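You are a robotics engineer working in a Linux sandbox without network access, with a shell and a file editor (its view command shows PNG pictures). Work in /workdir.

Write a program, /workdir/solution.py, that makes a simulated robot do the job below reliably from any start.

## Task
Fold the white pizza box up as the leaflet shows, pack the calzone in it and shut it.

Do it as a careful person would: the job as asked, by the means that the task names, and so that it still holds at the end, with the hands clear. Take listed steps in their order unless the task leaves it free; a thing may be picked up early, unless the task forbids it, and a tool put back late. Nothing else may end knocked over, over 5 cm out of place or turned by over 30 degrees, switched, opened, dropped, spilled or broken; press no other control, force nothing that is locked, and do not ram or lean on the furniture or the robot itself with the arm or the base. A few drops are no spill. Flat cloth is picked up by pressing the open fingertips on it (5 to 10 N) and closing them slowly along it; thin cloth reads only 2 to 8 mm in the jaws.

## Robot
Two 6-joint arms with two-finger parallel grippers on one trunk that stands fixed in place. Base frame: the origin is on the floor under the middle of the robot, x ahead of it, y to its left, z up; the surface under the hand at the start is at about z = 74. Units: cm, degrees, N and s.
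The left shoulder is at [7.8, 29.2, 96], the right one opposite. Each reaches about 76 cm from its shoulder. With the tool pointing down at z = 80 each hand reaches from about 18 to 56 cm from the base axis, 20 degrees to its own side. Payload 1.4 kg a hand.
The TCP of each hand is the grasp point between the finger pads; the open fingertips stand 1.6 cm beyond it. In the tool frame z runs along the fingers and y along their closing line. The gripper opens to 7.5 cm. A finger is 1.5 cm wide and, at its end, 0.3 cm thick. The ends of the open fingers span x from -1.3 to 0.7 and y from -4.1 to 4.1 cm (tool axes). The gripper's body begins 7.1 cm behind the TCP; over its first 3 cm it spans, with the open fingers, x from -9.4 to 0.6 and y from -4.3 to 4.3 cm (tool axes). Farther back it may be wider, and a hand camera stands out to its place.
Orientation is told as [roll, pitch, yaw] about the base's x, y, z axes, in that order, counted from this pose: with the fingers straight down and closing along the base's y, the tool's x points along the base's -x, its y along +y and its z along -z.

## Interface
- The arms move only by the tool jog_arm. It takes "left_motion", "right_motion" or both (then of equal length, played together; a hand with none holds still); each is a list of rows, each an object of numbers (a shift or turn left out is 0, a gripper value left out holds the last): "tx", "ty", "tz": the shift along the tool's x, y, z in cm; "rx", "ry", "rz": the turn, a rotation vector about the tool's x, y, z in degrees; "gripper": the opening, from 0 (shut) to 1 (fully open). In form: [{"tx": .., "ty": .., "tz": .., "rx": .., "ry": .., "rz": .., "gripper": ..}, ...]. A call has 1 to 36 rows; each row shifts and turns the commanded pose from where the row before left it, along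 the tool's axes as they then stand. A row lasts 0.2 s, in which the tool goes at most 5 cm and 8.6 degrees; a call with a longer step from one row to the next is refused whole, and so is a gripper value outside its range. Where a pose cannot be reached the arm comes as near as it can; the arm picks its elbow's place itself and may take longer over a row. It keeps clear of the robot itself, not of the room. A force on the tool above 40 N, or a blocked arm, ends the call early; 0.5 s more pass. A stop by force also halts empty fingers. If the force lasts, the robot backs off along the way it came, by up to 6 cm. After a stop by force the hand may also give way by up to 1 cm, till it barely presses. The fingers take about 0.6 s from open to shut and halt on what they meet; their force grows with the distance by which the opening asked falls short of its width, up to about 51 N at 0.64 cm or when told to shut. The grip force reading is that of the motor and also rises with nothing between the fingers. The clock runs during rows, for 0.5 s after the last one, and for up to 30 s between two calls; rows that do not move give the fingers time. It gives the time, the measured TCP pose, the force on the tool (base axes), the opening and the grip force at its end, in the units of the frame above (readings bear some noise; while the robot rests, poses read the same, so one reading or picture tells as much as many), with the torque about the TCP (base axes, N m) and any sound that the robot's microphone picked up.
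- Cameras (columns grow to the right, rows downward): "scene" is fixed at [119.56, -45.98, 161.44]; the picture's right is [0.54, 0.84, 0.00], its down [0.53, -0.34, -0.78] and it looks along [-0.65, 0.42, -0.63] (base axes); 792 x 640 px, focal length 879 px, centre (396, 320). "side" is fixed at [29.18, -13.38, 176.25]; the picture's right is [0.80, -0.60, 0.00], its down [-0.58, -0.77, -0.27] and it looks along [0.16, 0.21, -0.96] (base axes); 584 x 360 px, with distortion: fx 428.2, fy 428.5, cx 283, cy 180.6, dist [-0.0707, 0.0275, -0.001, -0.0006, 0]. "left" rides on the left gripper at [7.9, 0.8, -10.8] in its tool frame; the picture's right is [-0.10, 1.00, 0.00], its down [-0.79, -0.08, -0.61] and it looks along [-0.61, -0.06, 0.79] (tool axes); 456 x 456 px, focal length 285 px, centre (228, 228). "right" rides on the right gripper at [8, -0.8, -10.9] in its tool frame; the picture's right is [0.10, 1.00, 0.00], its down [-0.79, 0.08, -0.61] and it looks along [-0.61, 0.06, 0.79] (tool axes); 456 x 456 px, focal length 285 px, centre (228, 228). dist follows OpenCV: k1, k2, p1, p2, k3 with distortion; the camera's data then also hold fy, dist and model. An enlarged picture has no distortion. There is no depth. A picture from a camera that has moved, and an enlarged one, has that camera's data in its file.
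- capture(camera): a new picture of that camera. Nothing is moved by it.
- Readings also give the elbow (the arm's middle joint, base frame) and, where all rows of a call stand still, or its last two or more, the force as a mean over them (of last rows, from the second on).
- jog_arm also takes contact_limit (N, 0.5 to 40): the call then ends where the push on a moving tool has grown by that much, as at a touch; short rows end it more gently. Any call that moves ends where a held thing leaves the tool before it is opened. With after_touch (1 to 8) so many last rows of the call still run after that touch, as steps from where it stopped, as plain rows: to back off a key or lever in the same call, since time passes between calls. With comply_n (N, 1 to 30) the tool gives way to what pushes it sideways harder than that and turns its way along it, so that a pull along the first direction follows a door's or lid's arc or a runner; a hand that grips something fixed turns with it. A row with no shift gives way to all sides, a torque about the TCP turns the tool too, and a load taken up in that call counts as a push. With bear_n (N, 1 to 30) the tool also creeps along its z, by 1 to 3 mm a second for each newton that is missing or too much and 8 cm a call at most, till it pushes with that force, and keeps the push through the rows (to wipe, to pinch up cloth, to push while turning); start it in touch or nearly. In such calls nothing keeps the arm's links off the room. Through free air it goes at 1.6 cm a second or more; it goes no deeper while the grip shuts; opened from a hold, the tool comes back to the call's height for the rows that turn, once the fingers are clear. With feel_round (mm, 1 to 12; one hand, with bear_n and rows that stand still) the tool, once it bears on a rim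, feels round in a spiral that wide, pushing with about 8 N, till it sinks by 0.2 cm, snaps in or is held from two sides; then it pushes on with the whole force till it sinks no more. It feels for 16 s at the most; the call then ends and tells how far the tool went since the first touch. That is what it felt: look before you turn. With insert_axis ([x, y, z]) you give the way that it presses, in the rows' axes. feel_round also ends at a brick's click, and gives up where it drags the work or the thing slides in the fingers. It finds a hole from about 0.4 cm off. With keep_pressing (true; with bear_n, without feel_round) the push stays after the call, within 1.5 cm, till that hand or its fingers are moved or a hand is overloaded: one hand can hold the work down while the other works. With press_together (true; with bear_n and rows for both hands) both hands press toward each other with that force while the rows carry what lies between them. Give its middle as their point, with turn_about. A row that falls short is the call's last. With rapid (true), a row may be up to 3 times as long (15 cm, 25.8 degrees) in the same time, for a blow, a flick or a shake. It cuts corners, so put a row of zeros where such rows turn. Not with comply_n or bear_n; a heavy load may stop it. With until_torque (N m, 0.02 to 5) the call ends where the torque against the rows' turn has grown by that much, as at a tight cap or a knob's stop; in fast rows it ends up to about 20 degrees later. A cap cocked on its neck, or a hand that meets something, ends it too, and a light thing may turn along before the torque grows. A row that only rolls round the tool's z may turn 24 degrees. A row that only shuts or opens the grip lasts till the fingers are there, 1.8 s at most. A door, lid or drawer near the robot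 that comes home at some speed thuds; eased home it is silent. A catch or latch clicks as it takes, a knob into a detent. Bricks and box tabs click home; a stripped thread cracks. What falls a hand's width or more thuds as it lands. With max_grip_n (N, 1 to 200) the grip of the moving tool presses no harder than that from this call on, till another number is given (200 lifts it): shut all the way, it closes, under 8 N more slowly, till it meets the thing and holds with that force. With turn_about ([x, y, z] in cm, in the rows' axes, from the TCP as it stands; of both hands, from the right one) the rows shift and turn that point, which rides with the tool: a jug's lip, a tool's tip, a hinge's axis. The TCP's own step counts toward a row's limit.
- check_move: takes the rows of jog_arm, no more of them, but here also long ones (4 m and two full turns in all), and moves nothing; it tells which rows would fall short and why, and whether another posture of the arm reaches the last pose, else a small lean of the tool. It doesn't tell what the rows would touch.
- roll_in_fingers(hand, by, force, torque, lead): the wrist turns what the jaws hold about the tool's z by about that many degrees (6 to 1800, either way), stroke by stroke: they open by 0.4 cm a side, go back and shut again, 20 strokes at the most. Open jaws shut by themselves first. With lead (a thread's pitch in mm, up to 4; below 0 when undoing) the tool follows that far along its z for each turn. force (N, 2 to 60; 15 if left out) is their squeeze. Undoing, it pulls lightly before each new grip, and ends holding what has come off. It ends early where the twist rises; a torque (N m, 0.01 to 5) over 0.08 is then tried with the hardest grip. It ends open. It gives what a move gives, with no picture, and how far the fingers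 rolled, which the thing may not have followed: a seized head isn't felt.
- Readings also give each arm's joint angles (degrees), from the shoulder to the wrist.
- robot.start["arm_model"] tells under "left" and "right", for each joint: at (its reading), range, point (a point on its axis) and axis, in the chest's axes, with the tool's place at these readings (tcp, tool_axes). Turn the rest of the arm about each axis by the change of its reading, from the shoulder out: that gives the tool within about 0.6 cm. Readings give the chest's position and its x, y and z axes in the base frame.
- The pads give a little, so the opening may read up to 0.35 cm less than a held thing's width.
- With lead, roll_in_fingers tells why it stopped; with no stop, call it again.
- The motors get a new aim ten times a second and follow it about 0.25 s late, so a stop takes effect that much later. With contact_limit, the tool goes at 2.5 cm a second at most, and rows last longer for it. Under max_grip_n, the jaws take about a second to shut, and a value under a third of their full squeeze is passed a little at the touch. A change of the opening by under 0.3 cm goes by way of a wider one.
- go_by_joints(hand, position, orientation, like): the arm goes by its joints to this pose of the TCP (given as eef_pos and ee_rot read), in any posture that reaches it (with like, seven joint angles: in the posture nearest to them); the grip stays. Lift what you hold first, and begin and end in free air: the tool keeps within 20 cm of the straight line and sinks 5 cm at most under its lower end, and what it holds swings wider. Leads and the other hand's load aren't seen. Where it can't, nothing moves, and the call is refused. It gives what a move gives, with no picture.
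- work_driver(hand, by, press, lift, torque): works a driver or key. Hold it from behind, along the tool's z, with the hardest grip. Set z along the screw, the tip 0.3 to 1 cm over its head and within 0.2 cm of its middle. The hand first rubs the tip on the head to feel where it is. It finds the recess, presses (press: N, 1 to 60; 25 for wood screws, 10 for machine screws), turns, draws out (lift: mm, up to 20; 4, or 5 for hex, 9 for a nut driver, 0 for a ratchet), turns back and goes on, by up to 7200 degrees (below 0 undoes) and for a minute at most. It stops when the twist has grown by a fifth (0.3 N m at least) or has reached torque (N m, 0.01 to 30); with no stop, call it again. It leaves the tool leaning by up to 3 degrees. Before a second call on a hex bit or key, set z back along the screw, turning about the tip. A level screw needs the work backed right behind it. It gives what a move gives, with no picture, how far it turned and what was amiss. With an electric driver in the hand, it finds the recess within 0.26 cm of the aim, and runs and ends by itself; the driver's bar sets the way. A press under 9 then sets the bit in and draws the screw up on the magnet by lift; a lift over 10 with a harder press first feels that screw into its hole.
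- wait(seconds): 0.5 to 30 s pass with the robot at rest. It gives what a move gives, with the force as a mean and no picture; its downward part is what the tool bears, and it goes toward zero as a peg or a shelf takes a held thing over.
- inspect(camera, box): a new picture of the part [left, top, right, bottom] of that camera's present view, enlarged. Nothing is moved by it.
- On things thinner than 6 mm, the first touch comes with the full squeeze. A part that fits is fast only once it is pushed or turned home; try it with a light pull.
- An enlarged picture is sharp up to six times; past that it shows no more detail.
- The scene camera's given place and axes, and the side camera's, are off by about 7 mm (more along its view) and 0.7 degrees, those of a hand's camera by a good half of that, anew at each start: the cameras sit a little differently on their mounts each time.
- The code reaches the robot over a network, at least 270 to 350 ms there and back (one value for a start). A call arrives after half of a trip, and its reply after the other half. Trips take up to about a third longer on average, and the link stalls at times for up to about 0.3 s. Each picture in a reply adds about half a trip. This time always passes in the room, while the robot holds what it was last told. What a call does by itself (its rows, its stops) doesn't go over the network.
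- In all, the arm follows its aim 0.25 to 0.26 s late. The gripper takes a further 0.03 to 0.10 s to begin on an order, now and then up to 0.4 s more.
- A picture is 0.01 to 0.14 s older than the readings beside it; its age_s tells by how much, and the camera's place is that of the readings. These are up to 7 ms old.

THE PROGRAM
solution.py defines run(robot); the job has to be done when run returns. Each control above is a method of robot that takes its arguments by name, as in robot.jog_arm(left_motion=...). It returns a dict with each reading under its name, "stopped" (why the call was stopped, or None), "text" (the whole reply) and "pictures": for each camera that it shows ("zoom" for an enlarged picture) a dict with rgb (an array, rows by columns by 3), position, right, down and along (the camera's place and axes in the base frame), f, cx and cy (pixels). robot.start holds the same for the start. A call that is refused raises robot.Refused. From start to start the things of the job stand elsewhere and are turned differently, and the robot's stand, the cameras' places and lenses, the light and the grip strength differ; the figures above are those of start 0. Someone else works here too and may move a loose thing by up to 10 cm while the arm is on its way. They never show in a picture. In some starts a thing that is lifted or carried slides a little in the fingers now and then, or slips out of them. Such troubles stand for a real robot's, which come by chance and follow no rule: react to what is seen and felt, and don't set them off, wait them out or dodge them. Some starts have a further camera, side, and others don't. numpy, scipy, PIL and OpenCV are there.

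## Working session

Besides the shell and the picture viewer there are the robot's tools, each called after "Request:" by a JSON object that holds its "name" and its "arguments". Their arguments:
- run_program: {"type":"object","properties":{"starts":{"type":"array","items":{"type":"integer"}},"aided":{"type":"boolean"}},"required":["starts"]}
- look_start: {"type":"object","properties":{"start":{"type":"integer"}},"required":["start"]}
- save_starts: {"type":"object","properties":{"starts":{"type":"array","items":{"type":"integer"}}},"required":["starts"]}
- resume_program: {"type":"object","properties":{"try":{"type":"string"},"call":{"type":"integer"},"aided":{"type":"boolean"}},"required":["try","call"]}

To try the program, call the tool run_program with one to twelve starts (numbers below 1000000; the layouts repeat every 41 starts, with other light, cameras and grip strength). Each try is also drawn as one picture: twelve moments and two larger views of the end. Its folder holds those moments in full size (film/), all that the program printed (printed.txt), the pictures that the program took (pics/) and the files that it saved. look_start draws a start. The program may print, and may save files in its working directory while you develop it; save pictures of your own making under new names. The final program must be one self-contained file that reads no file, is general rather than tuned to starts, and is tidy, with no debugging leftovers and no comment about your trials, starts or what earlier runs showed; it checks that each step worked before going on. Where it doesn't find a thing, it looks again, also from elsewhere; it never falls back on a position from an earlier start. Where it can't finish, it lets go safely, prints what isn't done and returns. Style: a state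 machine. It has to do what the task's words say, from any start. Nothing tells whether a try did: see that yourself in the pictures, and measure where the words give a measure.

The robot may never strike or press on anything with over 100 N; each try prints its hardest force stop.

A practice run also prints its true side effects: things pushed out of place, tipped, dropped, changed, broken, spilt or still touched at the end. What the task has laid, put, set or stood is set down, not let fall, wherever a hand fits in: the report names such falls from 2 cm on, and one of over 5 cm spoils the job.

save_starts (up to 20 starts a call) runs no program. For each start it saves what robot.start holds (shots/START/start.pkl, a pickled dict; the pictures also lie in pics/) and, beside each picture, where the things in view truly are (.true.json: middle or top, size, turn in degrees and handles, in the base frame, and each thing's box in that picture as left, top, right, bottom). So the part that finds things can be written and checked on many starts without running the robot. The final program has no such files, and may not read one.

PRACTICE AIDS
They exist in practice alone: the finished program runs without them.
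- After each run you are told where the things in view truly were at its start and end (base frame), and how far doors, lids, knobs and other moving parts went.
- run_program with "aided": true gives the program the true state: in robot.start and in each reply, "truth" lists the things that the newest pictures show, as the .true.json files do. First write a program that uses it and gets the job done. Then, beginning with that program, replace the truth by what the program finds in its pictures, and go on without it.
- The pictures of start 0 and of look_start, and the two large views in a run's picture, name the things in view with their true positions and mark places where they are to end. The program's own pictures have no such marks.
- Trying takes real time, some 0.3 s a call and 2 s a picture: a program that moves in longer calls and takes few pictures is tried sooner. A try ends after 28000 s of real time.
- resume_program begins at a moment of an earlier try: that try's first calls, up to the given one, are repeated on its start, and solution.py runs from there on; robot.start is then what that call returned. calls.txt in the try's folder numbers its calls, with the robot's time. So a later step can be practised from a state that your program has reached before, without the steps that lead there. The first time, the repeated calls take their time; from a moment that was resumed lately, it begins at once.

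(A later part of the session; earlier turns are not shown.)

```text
truly, parts that move: white pizza box back wall turns from 90 (shut) to 0 (open) degrees: -0 at the start, -0 to 0.1 on the way, 0.1 at the end; white pizza box left side turns from 90 (shut) to 0 (open) degrees: 0 at the start, 0 to 0.1 on the way, 0.1 at the end; white pizza box left back ear turns from 90 (shut) to 0 (open) degrees: 0 at the start, 0 to 0.1 on the way, 0.1 at the end; white pizza box right side turns from 90 (shut) to 0 (open) degrees: 0 at the start, 0 to 0.1 on the way, 0.1 at the end; white pizza box front wall turns from 90 (shut) to 0 (open) degrees: -0 at the start, -0.6 to -0 on the way, -0.6 at the end; white pizza box right back ear turns from 90 (shut) to 0 (open) degrees: 0 at the start, 0 to 0 on the way, 0 at the end; white pizza box left front ear turns from 90 (shut) to 0 (open) degrees: -0 at the start, -0 to -0 on the way, 0 at the end; white pizza box wall top turns from 90 (shut) to 0 (open) degrees: -0 at the start, -0 to 18.9 on the way, 5 at the end

start 255: the program ran to its end; ended at 1899 s after 973 calls; force stops 1, the hardest at 40 N; side effects: none; picture: runs/104_start255/film.png
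truly, at the start (base frame, cm): white pizza box middle [51.3, 17.8, 74.1], turned 15.0 degrees; calzone middle [60.4, -15.1, 76.7], turned 172.0 degrees; white pizza box inside top [51.2, 18.0, 74.3], turned 15.0 degrees; white pizza box left back ear middle [37.3, 26.1, 74.1], turned to 0.0 degrees (shut 90.0, open 0.0); white pizza box left side middle [40.4, 14.8, 74.1], turned to 0.0 degrees (shut 90.0, open 0.0); white pizza box left lid wing middle [35.2, 37.7, 74.1], turned to 0.0 degrees (shut 90.0, open 0.0); white pizza box left front ear middle [43.5, 3.5, 74.1], turned to -0.0 degrees (shut 90.0, open 0.0); white pizza box back wall middle [48.2, 29.2, 74.1], turned to -0.0 degrees (shut 90.0, open 0.0); white pizza box lid middle [45.2, 40.1, 74.1], turned to 0.0 degrees (shut 90.0, open 0.0); white pizza box front wall middle [54.4, 6.4, 74.1], turned to -0.0 degrees (shut 90.0, open 0.0); white pizza box wall top middle [55.2, 3.5, 74.1], turned to -0.0 degrees (shut 90.0, open 0.0); white pizza box inner wall middle [56.0, 0.7, 74.1], turned to -0.0 degrees (shut 90.0, open 0.0); white pizza box right back ear middle [59.1, 32.1, 74.1], turned to 0.0 degrees (shut 90.0, open 0.0); white pizza box right side middle [62.2, 20.8, 74.1], turned to -0.0 degrees (shut 90.0, open 0.0); white pizza box lid flap middle [42.3, 50.5, 74.1], turned to 0.0 degrees (shut 90.0, open 0.0); white pizza box right lid wing middle [55.0, 43.2, 74.1], turned to 0.0 degrees (shut 90.0, open 0.0)
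truly, at the end (base frame, cm): white pizza box middle [45.0, 11.1, 74.1], turned 169.0 degrees; calzone middle [44.1, 10.7, 75.8], turned -77.0 degrees; white pizza box inside top [45.0, 11.0, 74.3], turned 169.0 degrees; white pizza box right front ear middle [41.0, 20.9, 76.8], turned to 89.6 degrees (shut 90.0, open 0.0); white pizza box wall top middle [46.7, 19.8, 79.5], turned to 86.7 degrees (shut 90.0, open 0.0); white pizza box front wall middle [46.7, 20.2, 76.8], turned to 89.5 degrees (shut 90.0, open 0.0); white pizza box inner wall middle [46.6, 19.5, 76.9], turned to 92.8 degrees (shut 90.0, open 0.0); white pizza box lid flap middle [46.5, 19.0, 76.6], turned to 85.1 degrees (shut 90.0, open 0.0); white pizza box right side middle [36.5, 12.8, 76.8], turned to 89.6 degrees (shut 90.0, open 0.0); white pizza box right lid wing middle [37.2, 12.2, 77.0], turned to 98.2 degrees (shut 90.0, open 0.0); white pizza box lid middle [44.9, 10.4, 79.1], turned to 94.4 degrees (shut 90.0, open 0.0); white pizza box left front ear middle [52.3, 18.7, 76.8], turned to 89.6 degrees (shut 90.0, open 0.0)
truly, parts that move: white pizza box left back ear turns from 90 (shut) to 0 (open) degrees: 0 at the start, -38.4 to 158.4 on the way, 89.8 at the end; white pizza box left side turns from 90 (shut) to 0 (open) degrees: 0 at the start, 0 to 149.2 on the way, 89.6 at the end; white pizza box left lid wing turns from 90 (shut) to 0 (open) degrees: 0 at the start, 0 to 168.2 on the way, 95.9 at the end; white pizza box left front ear turns from 90 (shut) to 0 (open) degrees: -0 at the start, -38.4 to 151.5 on the way, 89.6 at the end; white pizza box back wall turns from 90 (shut) to 0 (open) degrees: -0 at the start, -0.8 to 90.6 on the way, 87.8 at the end; white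 pizza box lid turns from 90 (shut) to 0 (open) degrees: 0 at the start, -2.6 to 94.4 on the way, 94.4 at the end; white pizza box front wall turns from 90 (shut) to 0 (open) degrees: -0 at the start, -0.7 to 91.3 on the way, 89.5 at the end; white pizza box wall top turns from 90 (shut) to 0 (open) degrees: -0 at the start, -1.3 to 87.8 on the way, 86.7 at the end

start 287: the program ran to its end; ended at 1733 s after 909 calls; force stops 1, the hardest at 40 N; side effects: none; picture: runs/104_start287/film.png
truly, at the start (base frame, cm): white pizza box middle [35.4, 15.1, 74.1], turned 70.0 degrees; calzone middle [58.7, -9.1, 76.7], turned -80.0 degrees; white pizza box inside top [35.2, 15.1, 74.3], turned 70.0 degrees; white pizza box right side middle [39.3, 25.7, 74.1], turned to 0.0 degrees (shut 90.0, open 0.0); white pizza box back wall middle [24.3, 19.1, 74.1], turned to -0.0 degrees (shut 90.0, open 0.0); white pizza box right back ear middle [28.2, 29.7, 74.1], turned to 0.0 degrees (shut 90.0, open 0.0); white pizza box front wall middle [46.5, 11.0, 74.1], turned to -0.0 degrees (shut 90.0, open 0.0); white pizza box left side middle [31.5, 4.5, 74.1], turned to 0.0 degrees (shut 90.0, open 0.0); white pizza box right front ear middle [50.3, 21.6, 74.1], turned to -0.0 degrees (shut 90.0, open 0.0); white pizza box left back ear middle [20.5, 8.5, 74.1], turned to 0.0 degrees (shut 90.0, open 0.0); white pizza box wall top middle [49.3, 10.0, 74.1], turned to -0.0 degrees (shut 90.0, open 0.0); white pizza box lid middle [13.7, 23.0, 74.1], turned to 0.0 degrees (shut 90.0, open 0.0); white pizza box right lid wing middle [16.9, 32.8, 74.1], turned to 0.0 degrees (shut 90.0, open 0.0); white pizza box inner wall middle [52.1, 9.0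, 74.1], turned to -0.0 degrees (shut 90.0, open 0.0); pizza box leaflet middle [56.5, 37.6, 87.3], turned -55.0 degrees; white pizza box left front ear middle [42.5, 0.4, 74.1], turned to -0.0 degrees (shut 90.0, open 0.0)
truly, at the end (base frame, cm): white pizza box middle [36.3, -4.0, 74.1], turned 12.0 degrees; calzone middle [36.8, -3.8, 75.8], turned 15.0 degrees; white pizza box inside top [36.3, -3.9, 74.3], turned 12.0 degrees; pizza box leaflet middle [56.5, 37.6, 87.3], turned -55.0 degrees; white pizza box wall top middle [38.2, -12.7, 79.4], turned to 93.4 degrees (shut 90.0, open 0.0); white pizza box left front ear middle [32.6, -13.9, 76.8], turned to 89.6 degrees (shut 90.0, open 0.0); white pizza box front wall middle [38.3, -13.0, 76.8], turned to 89.5 degrees (shut 90.0, open 0.0); white pizza box inner wall middle [38.1, -12.3, 76.8], turned to 85.8 degrees (shut 90.0, open 0.0); white pizza box lid flap middle [38.0, -11.9, 76.6], turned to 85.4 degrees (shut 90.0, open 0.0)
truly, parts that move: white pizza box right side turns from 90 (shut) to 0 (open) degrees: 0 at the start, 0 to 158 on the way, 91.1 at the end; white pizza box back wall turns from 90 (shut) to 0 (open) degrees: -0 at the start, -4.3 to 90.6 on the way, 87.8 at the end; white pizza box right back ear turns from 90 (shut) to 0 (open) degrees: 0 at the start, -69.2 to 155.9 on the way, 89.8 at the end; white pizza box front wall turns from 90 (shut) to 0 (open) degrees: -0 at the start, -4.2 to 90.6 on the way, 89.5 at the end; white pizza box left side turns from 90 (shut) to 0 (open) degrees: 0 at the start, 0 to 158 on the way, 89.8 at the end; white pizza box right front ear turns from 90 (shut) to 0 (open) degrees: -0 at the start, -69.2 to 154.3 on the way, 89.6 at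 the end; white pizza box left back ear turns from 90 (shut) to 0 (open) degrees: 0 at the start, -69 to 159 on the way, 94.3 at the end; white pizza box wall top turns from 90 (shut) to 0 (open) degrees: -0 at the start, -0 to 98.1 on the way, 93.4 at the end

start 291: the program ran to its end; ended at 1912 s after 935 calls; force stops 0; side effects: none; picture: runs/104_start291/film.png
truly, at the start (base frame, cm): white pizza box middle [49.2, 16.6, 74.1], turned -13.0 degrees; calzone middle [53.8, -17.3, 76.7], turned -132.0 degrees; white pizza box inside top [49.3, 16.8, 74.3], turned -13.0 degrees; white pizza box left side middle [38.2, 19.2, 74.1], turned to -0.0 degrees (shut 90.0, open 0.0); white pizza box left front ear middle [35.5, 7.7, 74.1], turned to -0.0 degrees (shut 90.0, open 0.0); white pizza box left back ear middle [40.9, 30.6, 74.1], turned to 0.0 degrees (shut 90.0, open 0.0); white pizza box front wall middle [46.5, 5.1, 74.1], turned to -0.0 degrees (shut 90.0, open 0.0); white pizza box back wall middle [51.9, 28.1, 74.1], turned to -0.0 degrees (shut 90.0, open 0.0); white pizza box wall top middle [45.9, 2.2, 74.1], turned to -0.0 degrees (shut 90.0, open 0.0); white pizza box inner wall middle [45.2, -0.7, 74.1], turned to -0.0 degrees (shut 90.0, open 0.0); white pizza box left lid wing middle [44.5, 41.8, 74.1], turned to 0.0 degrees (shut 90.0, open 0.0); white pizza box right side middle [60.2, 14.0, 74.1], turned to 0.0 degrees (shut 90.0, open 0.0); white pizza box lid middle [54.5, 39.1, 74.1], turned to 0.0 degrees (shut 90.0, open 0.0); white pizza box right front ear middle [57.6, 2.6, 74.1], turned to -0.0 degrees (shut 90.0, open 0.0); white pizza box right back ear middle [62.9, 25.5, 74.1], turned to 0.0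 degrees (shut 90.0, open 0.0); white pizza box right lid wing middle [64.6, 37.1, 74.1], turned to 0.0 degrees (shut 90.0, open 0.0)
truly, at the end (base frame, cm): white pizza box middle [45.5, 8.9, 74.1], turned 8.0 degrees; calzone middle [46.0, 8.7, 75.8], turned -165.0 degrees; white pizza box inside top [45.5, 9.1, 74.3], turned 8.0 degrees; white pizza box left back ear middle [38.6, 16.9, 76.8], turned to 89.5 degrees (shut 90.0, open 0.0); white pizza box back wall middle [44.2, 18.1, 76.8], turned to 87.8 degrees (shut 90.0, open 0.0); white pizza box right back ear middle [49.9, 18.5, 76.7], turned to 89.5 degrees (shut 90.0, open 0.0); white pizza box lid middle [45.4, 9.6, 79.1], turned to 94.4 degrees (shut 90.0, open 0.0); white pizza box left lid wing middle [37.6, 8.2, 77.0], turned to 95.6 degrees (shut 90.0, open 0.0)
truly, parts that move: white pizza box left side turns from 90 (shut) to 0 (open) degrees: -0 at the start, -0 to 159.7 on the way, 89.7 at the end; white pizza box left front ear turns from 90 (shut) to 0 (open) degrees: -0 at the start, -74.5 to 162.7 on the way, 89.6 at the end; white pizza box left back ear turns from 90 (shut) to 0 (open) degrees: 0 at the start, -74.5 to 142.9 on the way, 89.5 at the end; white pizza box front wall turns from 90 (shut) to 0 (open) degrees: -0 at the start, -1 to 90.7 on the way, 89.5 at the end; white pizza box back wall turns from 90 (shut) to 0 (open) degrees: -0 at the start, -1.4 to 90.5 on the way, 87.8 at the end; white pizza box wall top turns from 90 (shut) to 0 (open) degrees: -0 at the start, -0 to 97.6 on the way, 92.4 at the end; white pizza box inner wall turns from 90 (shut) to 0 (open) degrees: -0 at the start, -0 to 111 on the way, 86.9 at the end; white pizza box left lid wing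 turns from 90 (shut) to 0 (open) degrees: 0 at the start, 0 to 162.3 on the way, 95.6 at the end

start 295: the program ran to its end; ended at 1849 s after 938 calls; force stops 1, the hardest at 40 N; side effects: none; picture: runs/104_start295/film.png
truly, at the start (base frame, cm): white pizza box middle [32.0, 7.9, 74.1], turned 24.0 degrees; calzone middle [60.7, -10.1, 76.7], turned -115.0 degrees; white pizza box inside top [31.9, 8.0, 74.3], turned 24.0 degrees; white pizza box back wall middle [27.2, 18.7, 74.1], turned to -0.0 degrees (shut 90.0, open 0.0); white pizza box left front ear middle [26.4, -7.5, 74.1], turned to 0.0 degrees (shut 90.0, open 0.0); white pizza box right back ear middle [37.6, 23.2, 74.2], turned to 0.0 degrees (shut 90.0, open 0.0); white pizza box right side middle [42.4, 12.4, 74.1], turned to -0.0 degrees (shut 90.0, open 0.0); white pizza box left back ear middle [16.9, 14.1, 74.2], turned to 0.0 degrees (shut 90.0, open 0.0); white pizza box left side middle [21.7, 3.3, 74.1], turned to -0.0 degrees (shut 90.0, open 0.0); white pizza box wall top middle [38.0, -5.7, 74.1], turned to 0.0 degrees (shut 90.0, open 0.0); white pizza box front wall middle [36.8, -3.0, 74.1], turned to 0.0 degrees (shut 90.0, open 0.0); white pizza box inner wall middle [39.2, -8.4, 74.1], turned to 0.0 degrees (shut 90.0, open 0.0); white pizza box lid middle [22.7, 29.0, 74.1], turned to 0.0 degrees (shut 90.0, open 0.0); white pizza box right lid wing middle [31.9, 33.5, 74.1], turned to -0.0 degrees (shut 90.0, open 0.0); white pizza box left lid wing middle [13.1, 25.2, 74.1], turned to 0.0 degrees (shut 90.0, open 0.0); white pizza box right front ear middle [47.1, 1.7, 74.1], turned to 0.0 degrees (shut 90.0, open 0.0)
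truly, at the end (base frame, cm): white pizza box middle [36.5, -6.9, 74.1], turned 18.0 degrees; calzone middle [37.0, -6.5, 75.8], turned -89.0 degrees; white pizza box inside top [36.5, -6.7, 74.3], turned 18.0 degrees; pizza box leaflet middle [40.0, 46.4, 87.3], turned -27.0 degrees; white pizza box left front ear middle [33.7, -17.1, 76.8], turned to 89.6 degrees (shut 90.0, open 0.0); white pizza box wall top middle [39.2, -15.3, 79.4], turned to 91.0 degrees (shut 90.0, open 0.0); white pizza box front wall middle [39.3, -15.7, 76.8], turned to 89.5 degrees (shut 90.0, open 0.0); white pizza box inner wall middle [39.1, -15.0, 76.8], turned to 88.2 degrees (shut 90.0, open 0.0); white pizza box lid flap middle [39.0, -14.5, 76.6], turned to 85.4 degrees (shut 90.0, open 0.0); white pizza box left side middle [28.3, -9.5, 76.8], turned to 89.6 degrees (shut 90.0, open 0.0); white pizza box left lid wing middle [28.8, -8.9, 77.0], turned to 95.5 degrees (shut 90.0, open 0.0); white pizza box right front ear middle [44.6, -13.6, 76.7], turned to 89.6 degrees (shut 90.0, open 0.0); white pizza box lid middle [36.3, -6.2, 79.1], turned to 94.4 degrees (shut 90.0, open 0.0)
truly, parts that move: white pizza box back wall turns from 90 (shut) to 0 (open) degrees: -0 at the start, -1.8 to 90.5 on the way, 87.8 at the end; white pizza box left front ear turns from 90 (shut) to 0 (open) degrees: 0 at the start, -22.7 to 154.3 on the way, 89.6 at the end; white pizza box right back ear turns from 90 (shut) to 0 (open) degrees: 0 at the start, -59.1 to 155.9 on the way, 89.5 at the end; white pizza box right side turns from 90 (shut) to 0 (open) degrees: -0 at the start, -0 to 155 on the way, 91 at the end; white pizza box left back ear turns from 90 (shut) to 0 (open) degrees: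 0 at the start, -27.1 to 162.5 on the way, 96 at the end; white pizza box left side turns from 90 (shut) to 0 (open) degrees: -0 at the start, -0 to 145.9 on the way, 89.6 at the end; white pizza box wall top turns from 90 (shut) to 0 (open) degrees: 0 at the start, 0 to 96.3 on the way, 91 at the end; white pizza box front wall turns from 90 (shut) to 0 (open) degrees: 0 at the start, -1 to 90.5 on the way, 89.5 at the end

start 302: the program ran to its end; ended at 1969 s after 1020 calls; force stops 1, the hardest at 40 N; side effects: none; picture: runs/104_start302/film.png
truly, at the start (base frame, cm): white pizza box middle [46.3, 18.6, 74.1], turned 2.0 degrees; calzone middle [52.7, -19.8, 76.7], turned -129.0 degrees; white pizza box inside top [46.2, 18.7, 74.3], turned 2.0 degrees; white pizza box left back ear middle [34.5, 29.9, 74.1], turned to 0.0 degrees (shut 90.0, open 0.0); white pizza box left side middle [34.9, 18.1, 74.1], turned to -0.0 degrees (shut 90.0, open 0.0); white pizza box back wall middle [45.8, 30.4, 74.1], turned to -0.0 degrees (shut 90.0, open 0.0); white pizza box left lid wing middle [35.0, 41.6, 74.1], turned to 0.0 degrees (shut 90.0, open 0.0); white pizza box lid middle [45.3, 41.7, 74.1], turned to 0.0 degrees (shut 90.0, open 0.0); white pizza box left front ear middle [35.4, 6.4, 74.1], turned to -0.0 degrees (shut 90.0, open 0.0); white pizza box right back ear middle [57.1, 30.8, 74.1], turned to 0.0 degrees (shut 90.0, open 0.0); white pizza box right side middle [57.6, 19.0, 74.1], turned to -0.0 degrees (shut 90.0, open 0.0); white pizza box front wall middle [46.7, 6.7, 74.1], turned to -0.0 degrees (shut 90.0, open 0.0); white pizza box right lid wing middle [55.6, 42.4, 74.1], turned to 0.0 degrees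 (shut 90.0, open 0.0); white pizza box wall top middle [46.8, 3.8, 74.1], turned to -0.0 degrees (shut 90.0, open 0.0); white pizza box inner wall middle [47.0, 0.8, 74.1], turned to -0.0 degrees (shut 90.0, open 0.0); white pizza box lid flap middle [44.9, 52.5, 74.1], turned to 0.0 degrees (shut 90.0, open 0.0)
truly, at the end (base frame, cm): white pizza box middle [42.2, 2.3, 74.1], turned -1.0 degrees; calzone middle [43.5, 2.0, 75.8], turned -173.0 degrees; white pizza box inside top [42.2, 2.5, 74.3], turned -1.0 degrees; white pizza box left back ear middle [36.6, 11.2, 76.8], turned to 89.8 degrees (shut 90.0, open 0.0); white pizza box back wall middle [42.3, 11.6, 76.8], turned to 87.8 degrees (shut 90.0, open 0.0)
truly, parts that move: white pizza box left back ear turns from 90 (shut) to 0 (open) degrees: 0 at the start, -25 to 155.5 on the way, 89.8 at the end; white pizza box left side turns from 90 (shut) to 0 (open) degrees: -0 at the start, -0 to 145.2 on the way, 89.6 at the end; white pizza box back wall turns from 90 (shut) to 0 (open) degrees: -0 at the start, -0.8 to 90.6 on the way, 87.8 at the end; white pizza box left lid wing turns from 90 (shut) to 0 (open) degrees: 0 at the start, 0 to 154.3 on the way, 89.9 at the end; white pizza box lid turns from 90 (shut) to 0 (open) degrees: 0 at the start, -2.6 to 94.4 on the way, 94.4 at the end; white pizza box left front ear turns from 90 (shut) to 0 (open) degrees: -0 at the start, -25 to 154.5 on the way, 89.6 at the end; white pizza box right back ear turns from 90 (shut) to 0 (open) degrees: 0 at the start, -20.3 to 156.6 on the way, 91.8 at the end; white pizza box right side turns from 90 (shut) to 0 (open) degrees: -0 at the start, -0 to 143.5 on the way, 89.6 at the end

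start 304: the program ran to its end; ended at 1625 s after 887 calls; force stops 2, the hardest at 40 N; side effects: none; picture: runs/104_start304/film.png
truly, at the start (base frame, cm): white pizza box middle [26.8, 15.2, 74.1], turned 61.0 degrees; calzone middle [53.9, -8.3, 76.7], turned -40.0 degrees; white pizza box inside top [26.6, 15.3, 74.3], turned 61.0 degrees; white pizza box right side middle [32.3, 25.1, 74.1], turned to 0.0 degrees (shut 90.0, open 0.0); pizza box leaflet middle [48.2, 40.4, 87.3], turned -38.0 degrees; white pizza box right front ear middle [42.5, 19.4, 74.1], turned to -0.0 degrees (shut 90.0, open 0.0); white pizza box right back ear middle [22.0, 30.8, 74.1], turned to 0.0 degrees (shut 90.0, open 0.0); white pizza box front wall middle [37.1, 9.4, 74.1], turned to -0.0 degrees (shut 90.0, open 0.0); white pizza box back wall middle [16.4, 20.9, 74.1], turned to -0.0 degrees (shut 90.0, open 0.0); white pizza box wall top middle [39.7, 8.0, 74.1], turned to -0.0 degrees (shut 90.0, open 0.0); white pizza box inner wall middle [42.3, 6.6, 74.1], turned to -0.0 degrees (shut 90.0, open 0.0); white pizza box left side middle [21.3, 5.3, 74.1], turned to 0.0 degrees (shut 90.0, open 0.0); white pizza box right lid wing middle [11.2, 35.6, 74.1], turned to 0.0 degrees (shut 90.0, open 0.0); white pizza box left front ear middle [31.5, -0.4, 74.1], turned to -0.0 degrees (shut 90.0, open 0.0); white pizza box lid middle [6.5, 26.4, 74.1], turned to 0.0 degrees (shut 90.0, open 0.0); white pizza box left back ear middle [11.0, 11.0, 74.1], turned to 0.0 degrees (shut 90.0, open 0.0)
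truly, at the end (base frame, cm): white pizza box middle [33.4, -11.5, 74.1], turned 2.0 degrees; calzone middle [34.1, -11.7, 75.8], turned -83.0 degrees; white pizza box inside top [33.4, -11.4, 74.3], turned 2.0 degrees; white pizza box wall top middle [33.7, -20.4, 79.5], turned to 89.3 degrees (shut 90.0, open 0.0); white pizza box front wall middle [33.7, -20.7, 76.8], turned to 89.5 degrees (shut 90.0, open 0.0); white pizza box inner wall middle [33.7, -20.0, 76.8], turned to 90.0 degrees (shut 90.0, open 0.0); white pizza box lid flap middle [33.7, -19.6, 76.6], turned to 85.4 degrees (shut 90.0, open 0.0); white pizza box right front ear middle [39.4, -20.2, 76.8], turned to 89.6 degrees (shut 90.0, open 0.0); white pizza box left front ear middle [27.9, -20.5, 76.8], turned to 89.6 degrees (shut 90.0, open 0.0); white pizza box lid middle [33.4, -10.8, 79.1], turned to 94.4 degrees (shut 90.0, open 0.0); white pizza box right side middle [42.0, -11.3, 76.8], turned to 90.7 degrees (shut 90.0, open 0.0); white pizza box right lid wing middle [41.5, -10.9, 77.0], turned to 93.5 degrees (shut 90.0, open 0.0); white pizza box left side middle [24.8, -11.8, 76.8], turned to 89.6 degrees (shut 90.0, open 0.0); pizza box leaflet middle [48.2, 40.4, 87.3], turned -38.0 degrees; white pizza box back wall middle [33.2, -2.3, 76.8], turned to 87.8 degrees (shut 90.0, open 0.0); white pizza box right back ear middle [38.9, -2.5, 76.8], turned to 89.5 degrees (shut 90.0, open 0.0)
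truly, parts that move: white pizza box right side turns from 90 (shut) to 0 (open) degrees: 0 at the start, 0 to 159.9 on the way, 90.7 at the end; white pizza box right front ear turns from 90 (shut) to 0 (open) degrees: -0 at the start, -75.1 to 163.5 on the way, 89.6 at the end; white pizza box right back ear turns from 90 (shut) to 0 (open) degrees: 0 at the start, -75.1 to 160.6 on the way, 89.5 at the end; white pizza box front wall turns from 90 (shut) to 0 (open) degrees: -0 at the start, -3.3 to 90.8 on the way, 89.5 at the end; white pizza box back wall turns from 90 (shut) to 0 (open) degrees: -0 at the start, -10.1 to 90.5 on the way, 87.8 at the end; white pizza box wall top turns from 90 (shut) to 0 (open) degrees: -0 at the start, -0 to 97.4 on the way, 89.3 at the end; white pizza box inner wall turns from 90 (shut) to 0 (open) degrees: -0 at the start, -0 to 111.2 on the way, 90 at the end; white pizza box left side turns from 90 (shut) to 0 (open) degrees: 0 at the start, 0 to 148.5 on the way, 89.6 at the end

start 305: the program ran to its end; ended at 1843 s after 862 calls; force stops 0; side effects: none; picture: runs/104_start305/film.png
truly, at the start (base frame, cm): white pizza box middle [48.8, 18.2, 74.1], turned -30.0 degrees; calzone middle [48.1, -22.5, 76.7], turned 129.0 degrees; white pizza box inside top [48.8, 18.4, 74.3], turned -30.0 degrees; white pizza box inner wall middle [39.8, 2.9, 74.1], turned to -0.0 degrees (shut 90.0, open 0.0); white pizza box wall top middle [41.3, 5.4, 74.1], turned to -0.0 degrees (shut 90.0, open 0.0); white pizza box left side middle [39.0, 24.0, 74.1], turned to 0.0 degrees (shut 90.0, open 0.0); white pizza box left front ear middle [33.1, 13.8, 74.1], turned to -0.0 degrees (shut 90.0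, open 0.0); white pizza box front wall middle [42.8, 8.0, 74.1], turned to -0.0 degrees (shut 90.0, open 0.0); serving board middle [48.1, -22.5, 74.6], turned 39.0 degrees; white pizza box right front ear middle [52.6, 2.4, 74.1], turned to -0.0 degrees (shut 90.0, open 0.0); white pizza box left back ear middle [45.0, 34.1, 74.1], turned to 0.0 degrees (shut 90.0, open 0.0); white pizza box back wall middle [54.7, 28.4, 74.1], turned to -0.0 degrees (shut 90.0, open 0.0); white pizza box left lid wing middle [51.8, 43.7, 74.1], turned to 0.0 degrees (shut 90.0, open 0.0); white pizza box right side middle [58.5, 12.5, 74.1], turned to 0.0 degrees (shut 90.0, open 0.0); white pizza box lid middle [60.5, 38.2, 74.1], turned to 0.0 degrees (shut 90.0, open 0.0); white pizza box right back ear middle [64.5, 22.7, 74.1], turned to 0.0 degrees (shut 90.0, open 0.0)
truly, at the end (base frame, cm): white pizza box middle [38.8, 4.8, 74.1], turned 3.0 degrees; calzone middle [39.5, 4.7, 75.8], turned 147.0 degrees; white pizza box inside top [38.8, 5.0, 74.3], turned 3.0 degrees; white pizza box left back ear middle [32.6, 13.4, 76.8], turned to 89.5 degrees (shut 90.0, open 0.0); white pizza box back wall middle [38.3, 14.1, 76.8], turned to 87.8 degrees (shut 90.0, open 0.0); serving board middle [48.1, -22.5, 74.6], turned 39.0 degrees; white pizza box right back ear middle [44.1, 14.0, 76.8], turned to 89.7 degrees (shut 90.0, open 0.0)
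truly, parts that move: white pizza box inner wall turns from 90 (shut) to 0 (open) degrees: -0 at the start, -0 to 119.2 on the way, 93.4 at the end; white pizza box wall top turns from 90 (shut) to 0 (open) degrees: -0 at the start, -0 to 87.2 on the way, 85.8 at the end; white pizza box left side turns from 90 (shut) to 0 (open) degrees: 0 at the start, 0 to 158.9 on the way, 89.7 at the end; white pizza box left front ear turns from 90 (shut) to 0 (open) degrees: -0 at the start, -72.1 to 161.3 on the way, 89.6 at the end; white pizza box front wall turns from 90 (shut) to 0 (open) degrees: -0 at the start, -1 to 91 on the way, 89.5 at the end; white pizza box right front ear turns from 90 (shut) to 0 (open) degrees: -0 at the start, -10.6 to 158.9 on the way, 89.6 at the end; white pizza box left back ear turns from 90 (shut) to 0 (open) degrees: 0 at the start, -72.1 to 152.9 on the way, 89.5 at the end; white pizza box back wall turns from 90 (shut) to 0 (open) degrees: -0 at the start, -1.1 to 90.6 on the way, 87.8 at the end

start 307: the program ran to its end; ended at 1687 s after 912 calls; force stops 0; side effects: none; picture: runs/104_start307/film.png
truly, at the start (base frame, cm): white pizza box middle [29.6, 26.7, 74.1], turned 56.0 degrees; calzone middle [60.6, 8.0, 76.7], turned 164.0 degrees; white pizza box inside top [29.4, 26.8, 74.3], turned 56.0 degrees; white pizza box right side middle [35.9, 36.1, 74.1], turned to 0.0 degrees (shut 90.0, open 0.0); white pizza box right back ear middle [26.2, 42.7, 74.1], turned to 0.0 degrees (shut 90.0, open 0.0); white pizza box back wall middle [19.8, 33.4, 74.1], turned to -0.0 degrees (shut 90.0, open 0.0); white pizza box right front ear middle [45.6, 29.5, 74.1], turned to -0.0 degrees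 (shut 90.0, open 0.0); white pizza box front wall middle [39.3, 20.1, 74.1], turned to -0.0 degrees (shut 90.0, open 0.0); pizza box leaflet middle [46.9, 55.4, 87.3], turned -28.0 degrees; white pizza box left side middle [23.2, 17.4, 74.1], turned to 0.0 degrees (shut 90.0, open 0.0); white pizza box left back ear middle [13.5, 24.0, 74.1], turned to 0.0 degrees (shut 90.0, open 0.0); white pizza box right lid wing middle [15.9, 48.4, 74.1], turned to 0.0 degrees (shut 90.0, open 0.0); white pizza box lid middle [10.4, 39.7, 74.1], turned to 0.0 degrees (shut 90.0, open 0.0); white pizza box wall top middle [41.8, 18.4, 74.1], turned to -0.0 degrees (shut 90.0, open 0.0); white pizza box inner wall middle [44.3, 16.8, 74.1], turned to -0.0 degrees (shut 90.0, open 0.0); white pizza box left front ear middle [32.9, 10.8, 74.1], turned to -0.0 degrees (shut 90.0, open 0.0)
truly, at the end (base frame, cm): white pizza box middle [34.6, 18.9, 74.1], turned 168.0 degrees; calzone middle [35.5, 19.5, 75.8], turned -109.0 degrees; white pizza box inside top [34.6, 18.7, 74.3], turned 168.0 degrees; white pizza box wall top middle [36.4, 27.6, 79.5], turned to 89.2 degrees (shut 90.0, open 0.0); white pizza box front wall middle [36.5, 27.9, 76.8], turned to 89.5 degrees (shut 90.0, open 0.0); white pizza box inner wall middle [36.3, 27.2, 76.8], turned to 90.3 degrees (shut 90.0, open 0.0); white pizza box left front ear middle [42.0, 26.4, 76.8], turned to 89.6 degrees (shut 90.0, open 0.0); serving board middle [61.1, 7.4, 74.6], turned 81.0 degrees; white pizza box right front ear middle [30.8, 28.7, 76.8], turned to 89.6 degrees (shut 90.0, open 0.0); white pizza box lid middle [34.5, 18.2, 79.1], turned to 94.4 degrees (shut 90.0, open 0.0); white pizza box left lid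 wing middle [42.3, 16.9, 77.0], turned to 97.0 degrees (shut 90.0, open 0.0); white pizza box left back ear middle [38.5, 9.1, 76.8], turned to 89.8 degrees (shut 90.0, open 0.0); white pizza box left side middle [43.1, 17.1, 76.8], turned to 89.7 degrees (shut 90.0, open 0.0); white pizza box right lid wing middle [26.6, 20.1, 77.0], turned to 93.5 degrees (shut 90.0, open 0.0); white pizza box right side middle [26.1, 20.6, 76.8], turned to 89.7 degrees (shut 90.0, open 0.0); pizza box leaflet middle [46.9, 55.4, 87.3], turned -28.0 degrees
truly, parts that move: white pizza box right side turns from 90 (shut) to 0 (open) degrees: 0 at the start, 0 to 160 on the way, 89.7 at the end; white pizza box right back ear turns from 90 (shut) to 0 (open) degrees: 0 at the start, -75.4 to 159.5 on the way, 94.4 at the end; white pizza box back wall turns from 90 (shut) to 0 (open) degrees: -0 at the start, -2 to 90.6 on the way, 87.8 at the end; white pizza box right front ear turns from 90 (shut) to 0 (open) degrees: -0 at the start, -75.4 to 155.2 on the way, 89.6 at the end; white pizza box front wall turns from 90 (shut) to 0 (open) degrees: -0 at the start, -1 to 90.6 on the way, 89.5 at the end; white pizza box left side turns from 90 (shut) to 0 (open) degrees: 0 at the start, 0 to 149.1 on the way, 89.7 at the end; white pizza box left back ear turns from 90 (shut) to 0 (open) degrees: 0 at the start, -37.9 to 154.6 on the way, 89.8 at the end; white pizza box right lid wing turns from 90 (shut) to 0 (open) degrees: 0 at the start, 0 to 156.6 on the way, 93.5 at the end

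start 315: the program ran to its end; ended at 1815 s after 867 calls; force stops 0; side effects: none; picture: runs/104_start315/film.png
truly, at the start (base frame, cm): white pizza box middle [35.9, 14.4, 74.1], turned 75.0 degrees; calzone middle [67.5, 8.9, 76.7], turned -39.0 degrees; white pizza box inside top [35.7, 14.4, 74.3], turned 75.0 degrees; white pizza box left side middle [33.0, 3.4, 74.1], turned to 0.0 degrees (shut 90.0, open 0.0); white pizza box right back ear middle [27.4, 28.3, 74.1], turned to 0.0 degrees (shut 90.0, open 0.0); white pizza box left back ear middle [21.6, 6.4, 74.1], turned to 0.0 degrees (shut 90.0, open 0.0); white pizza box right side middle [38.8, 25.3, 74.1], turned to -0.0 degrees (shut 90.0, open 0.0); white pizza box back wall middle [24.5, 17.4, 74.1], turned to -0.0 degrees (shut 90.0, open 0.0); white pizza box right lid wing middle [15.8, 30.3, 74.1], turned to 0.0 degrees (shut 90.0, open 0.0); white pizza box left front ear middle [44.4, 0.4, 74.1], turned to -0.0 degrees (shut 90.0, open 0.0); white pizza box lid middle [13.5, 20.3, 74.1], turned to -0.0 degrees (shut 90.0, open 0.0); white pizza box left lid wing middle [10.6, 10.4, 74.1], turned to 0.0 degrees (shut 90.0, open 0.0); white pizza box right front ear middle [50.2, 22.3, 74.1], turned to -0.0 degrees (shut 90.0, open 0.0); pizza box leaflet middle [49.7, 48.4, 87.3], turned -33.0 degrees; white pizza box front wall middle [47.3, 11.3, 74.1], turned to -0.0 degrees (shut 90.0, open 0.0); white pizza box wall top middle [50.2, 10.6, 74.1], turned to -0.0 degrees (shut 90.0, open 0.0)
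truly, at the end (base frame, cm): white pizza box middle [40.0, 0.5, 74.1], turned 21.0 degrees; calzone middle [40.9, -0.7, 75.8], turned -52.0 degrees; white pizza box inside top [39.9, 0.7, 74.3], turned 21.0 degrees; pizza box leaflet middle [49.7, 48.4, 87.3], turned -33.0 degrees; white pizza box left front ear middle [37.7, -9.8, 76.8], turned to 89.6 degrees (shut 90.0, open 0.0); white pizza box back wall middle [36.7, 9.2, 76.8], turned to 87.8 degrees (shut 90.0, open 0.0); white pizza box right back ear middle [42.1, 10.8, 76.7], turned to 89.5 degrees (shut 90.0, open 0.0); white pizza box wall top middle [43.1, -7.7, 79.5], turned to 85.4 degrees (shut 90.0, open 0.0)
truly, parts that move: white pizza box left side turns from 90 (shut) to 0 (open) degrees: 0 at the start, 0 to 159.3 on the way, 89.6 at the end; white pizza box right back ear turns from 90 (shut) to 0 (open) degrees: 0 at the start, -77.1 to 150 on the way, 89.5 at the end; white pizza box left back ear turns from 90 (shut) to 0 (open) degrees: 0 at the start, -73.3 to 160.2 on the way, 89.6 at the end; white pizza box right side turns from 90 (shut) to 0 (open) degrees: -0 at the start, -0 to 160.5 on the way, 91.3 at the end; white pizza box back wall turns from 90 (shut) to 0 (open) degrees: -0 at the start, -1.5 to 90.5 on the way, 87.8 at the end; white pizza box right lid wing turns from 90 (shut) to 0 (open) degrees: 0 at the start, 0 to 157.2 on the way, 93.7 at the end; white pizza box left front ear turns from 90 (shut) to 0 (open) degrees: -0 at the start, -73.4 to 172 on the way, 89.6 at the end; white pizza box lid turns from 90 (shut) to 0 (open) degrees: -0 at the start, -3.9 to 94.4 on the way, 94.4 at the end
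```

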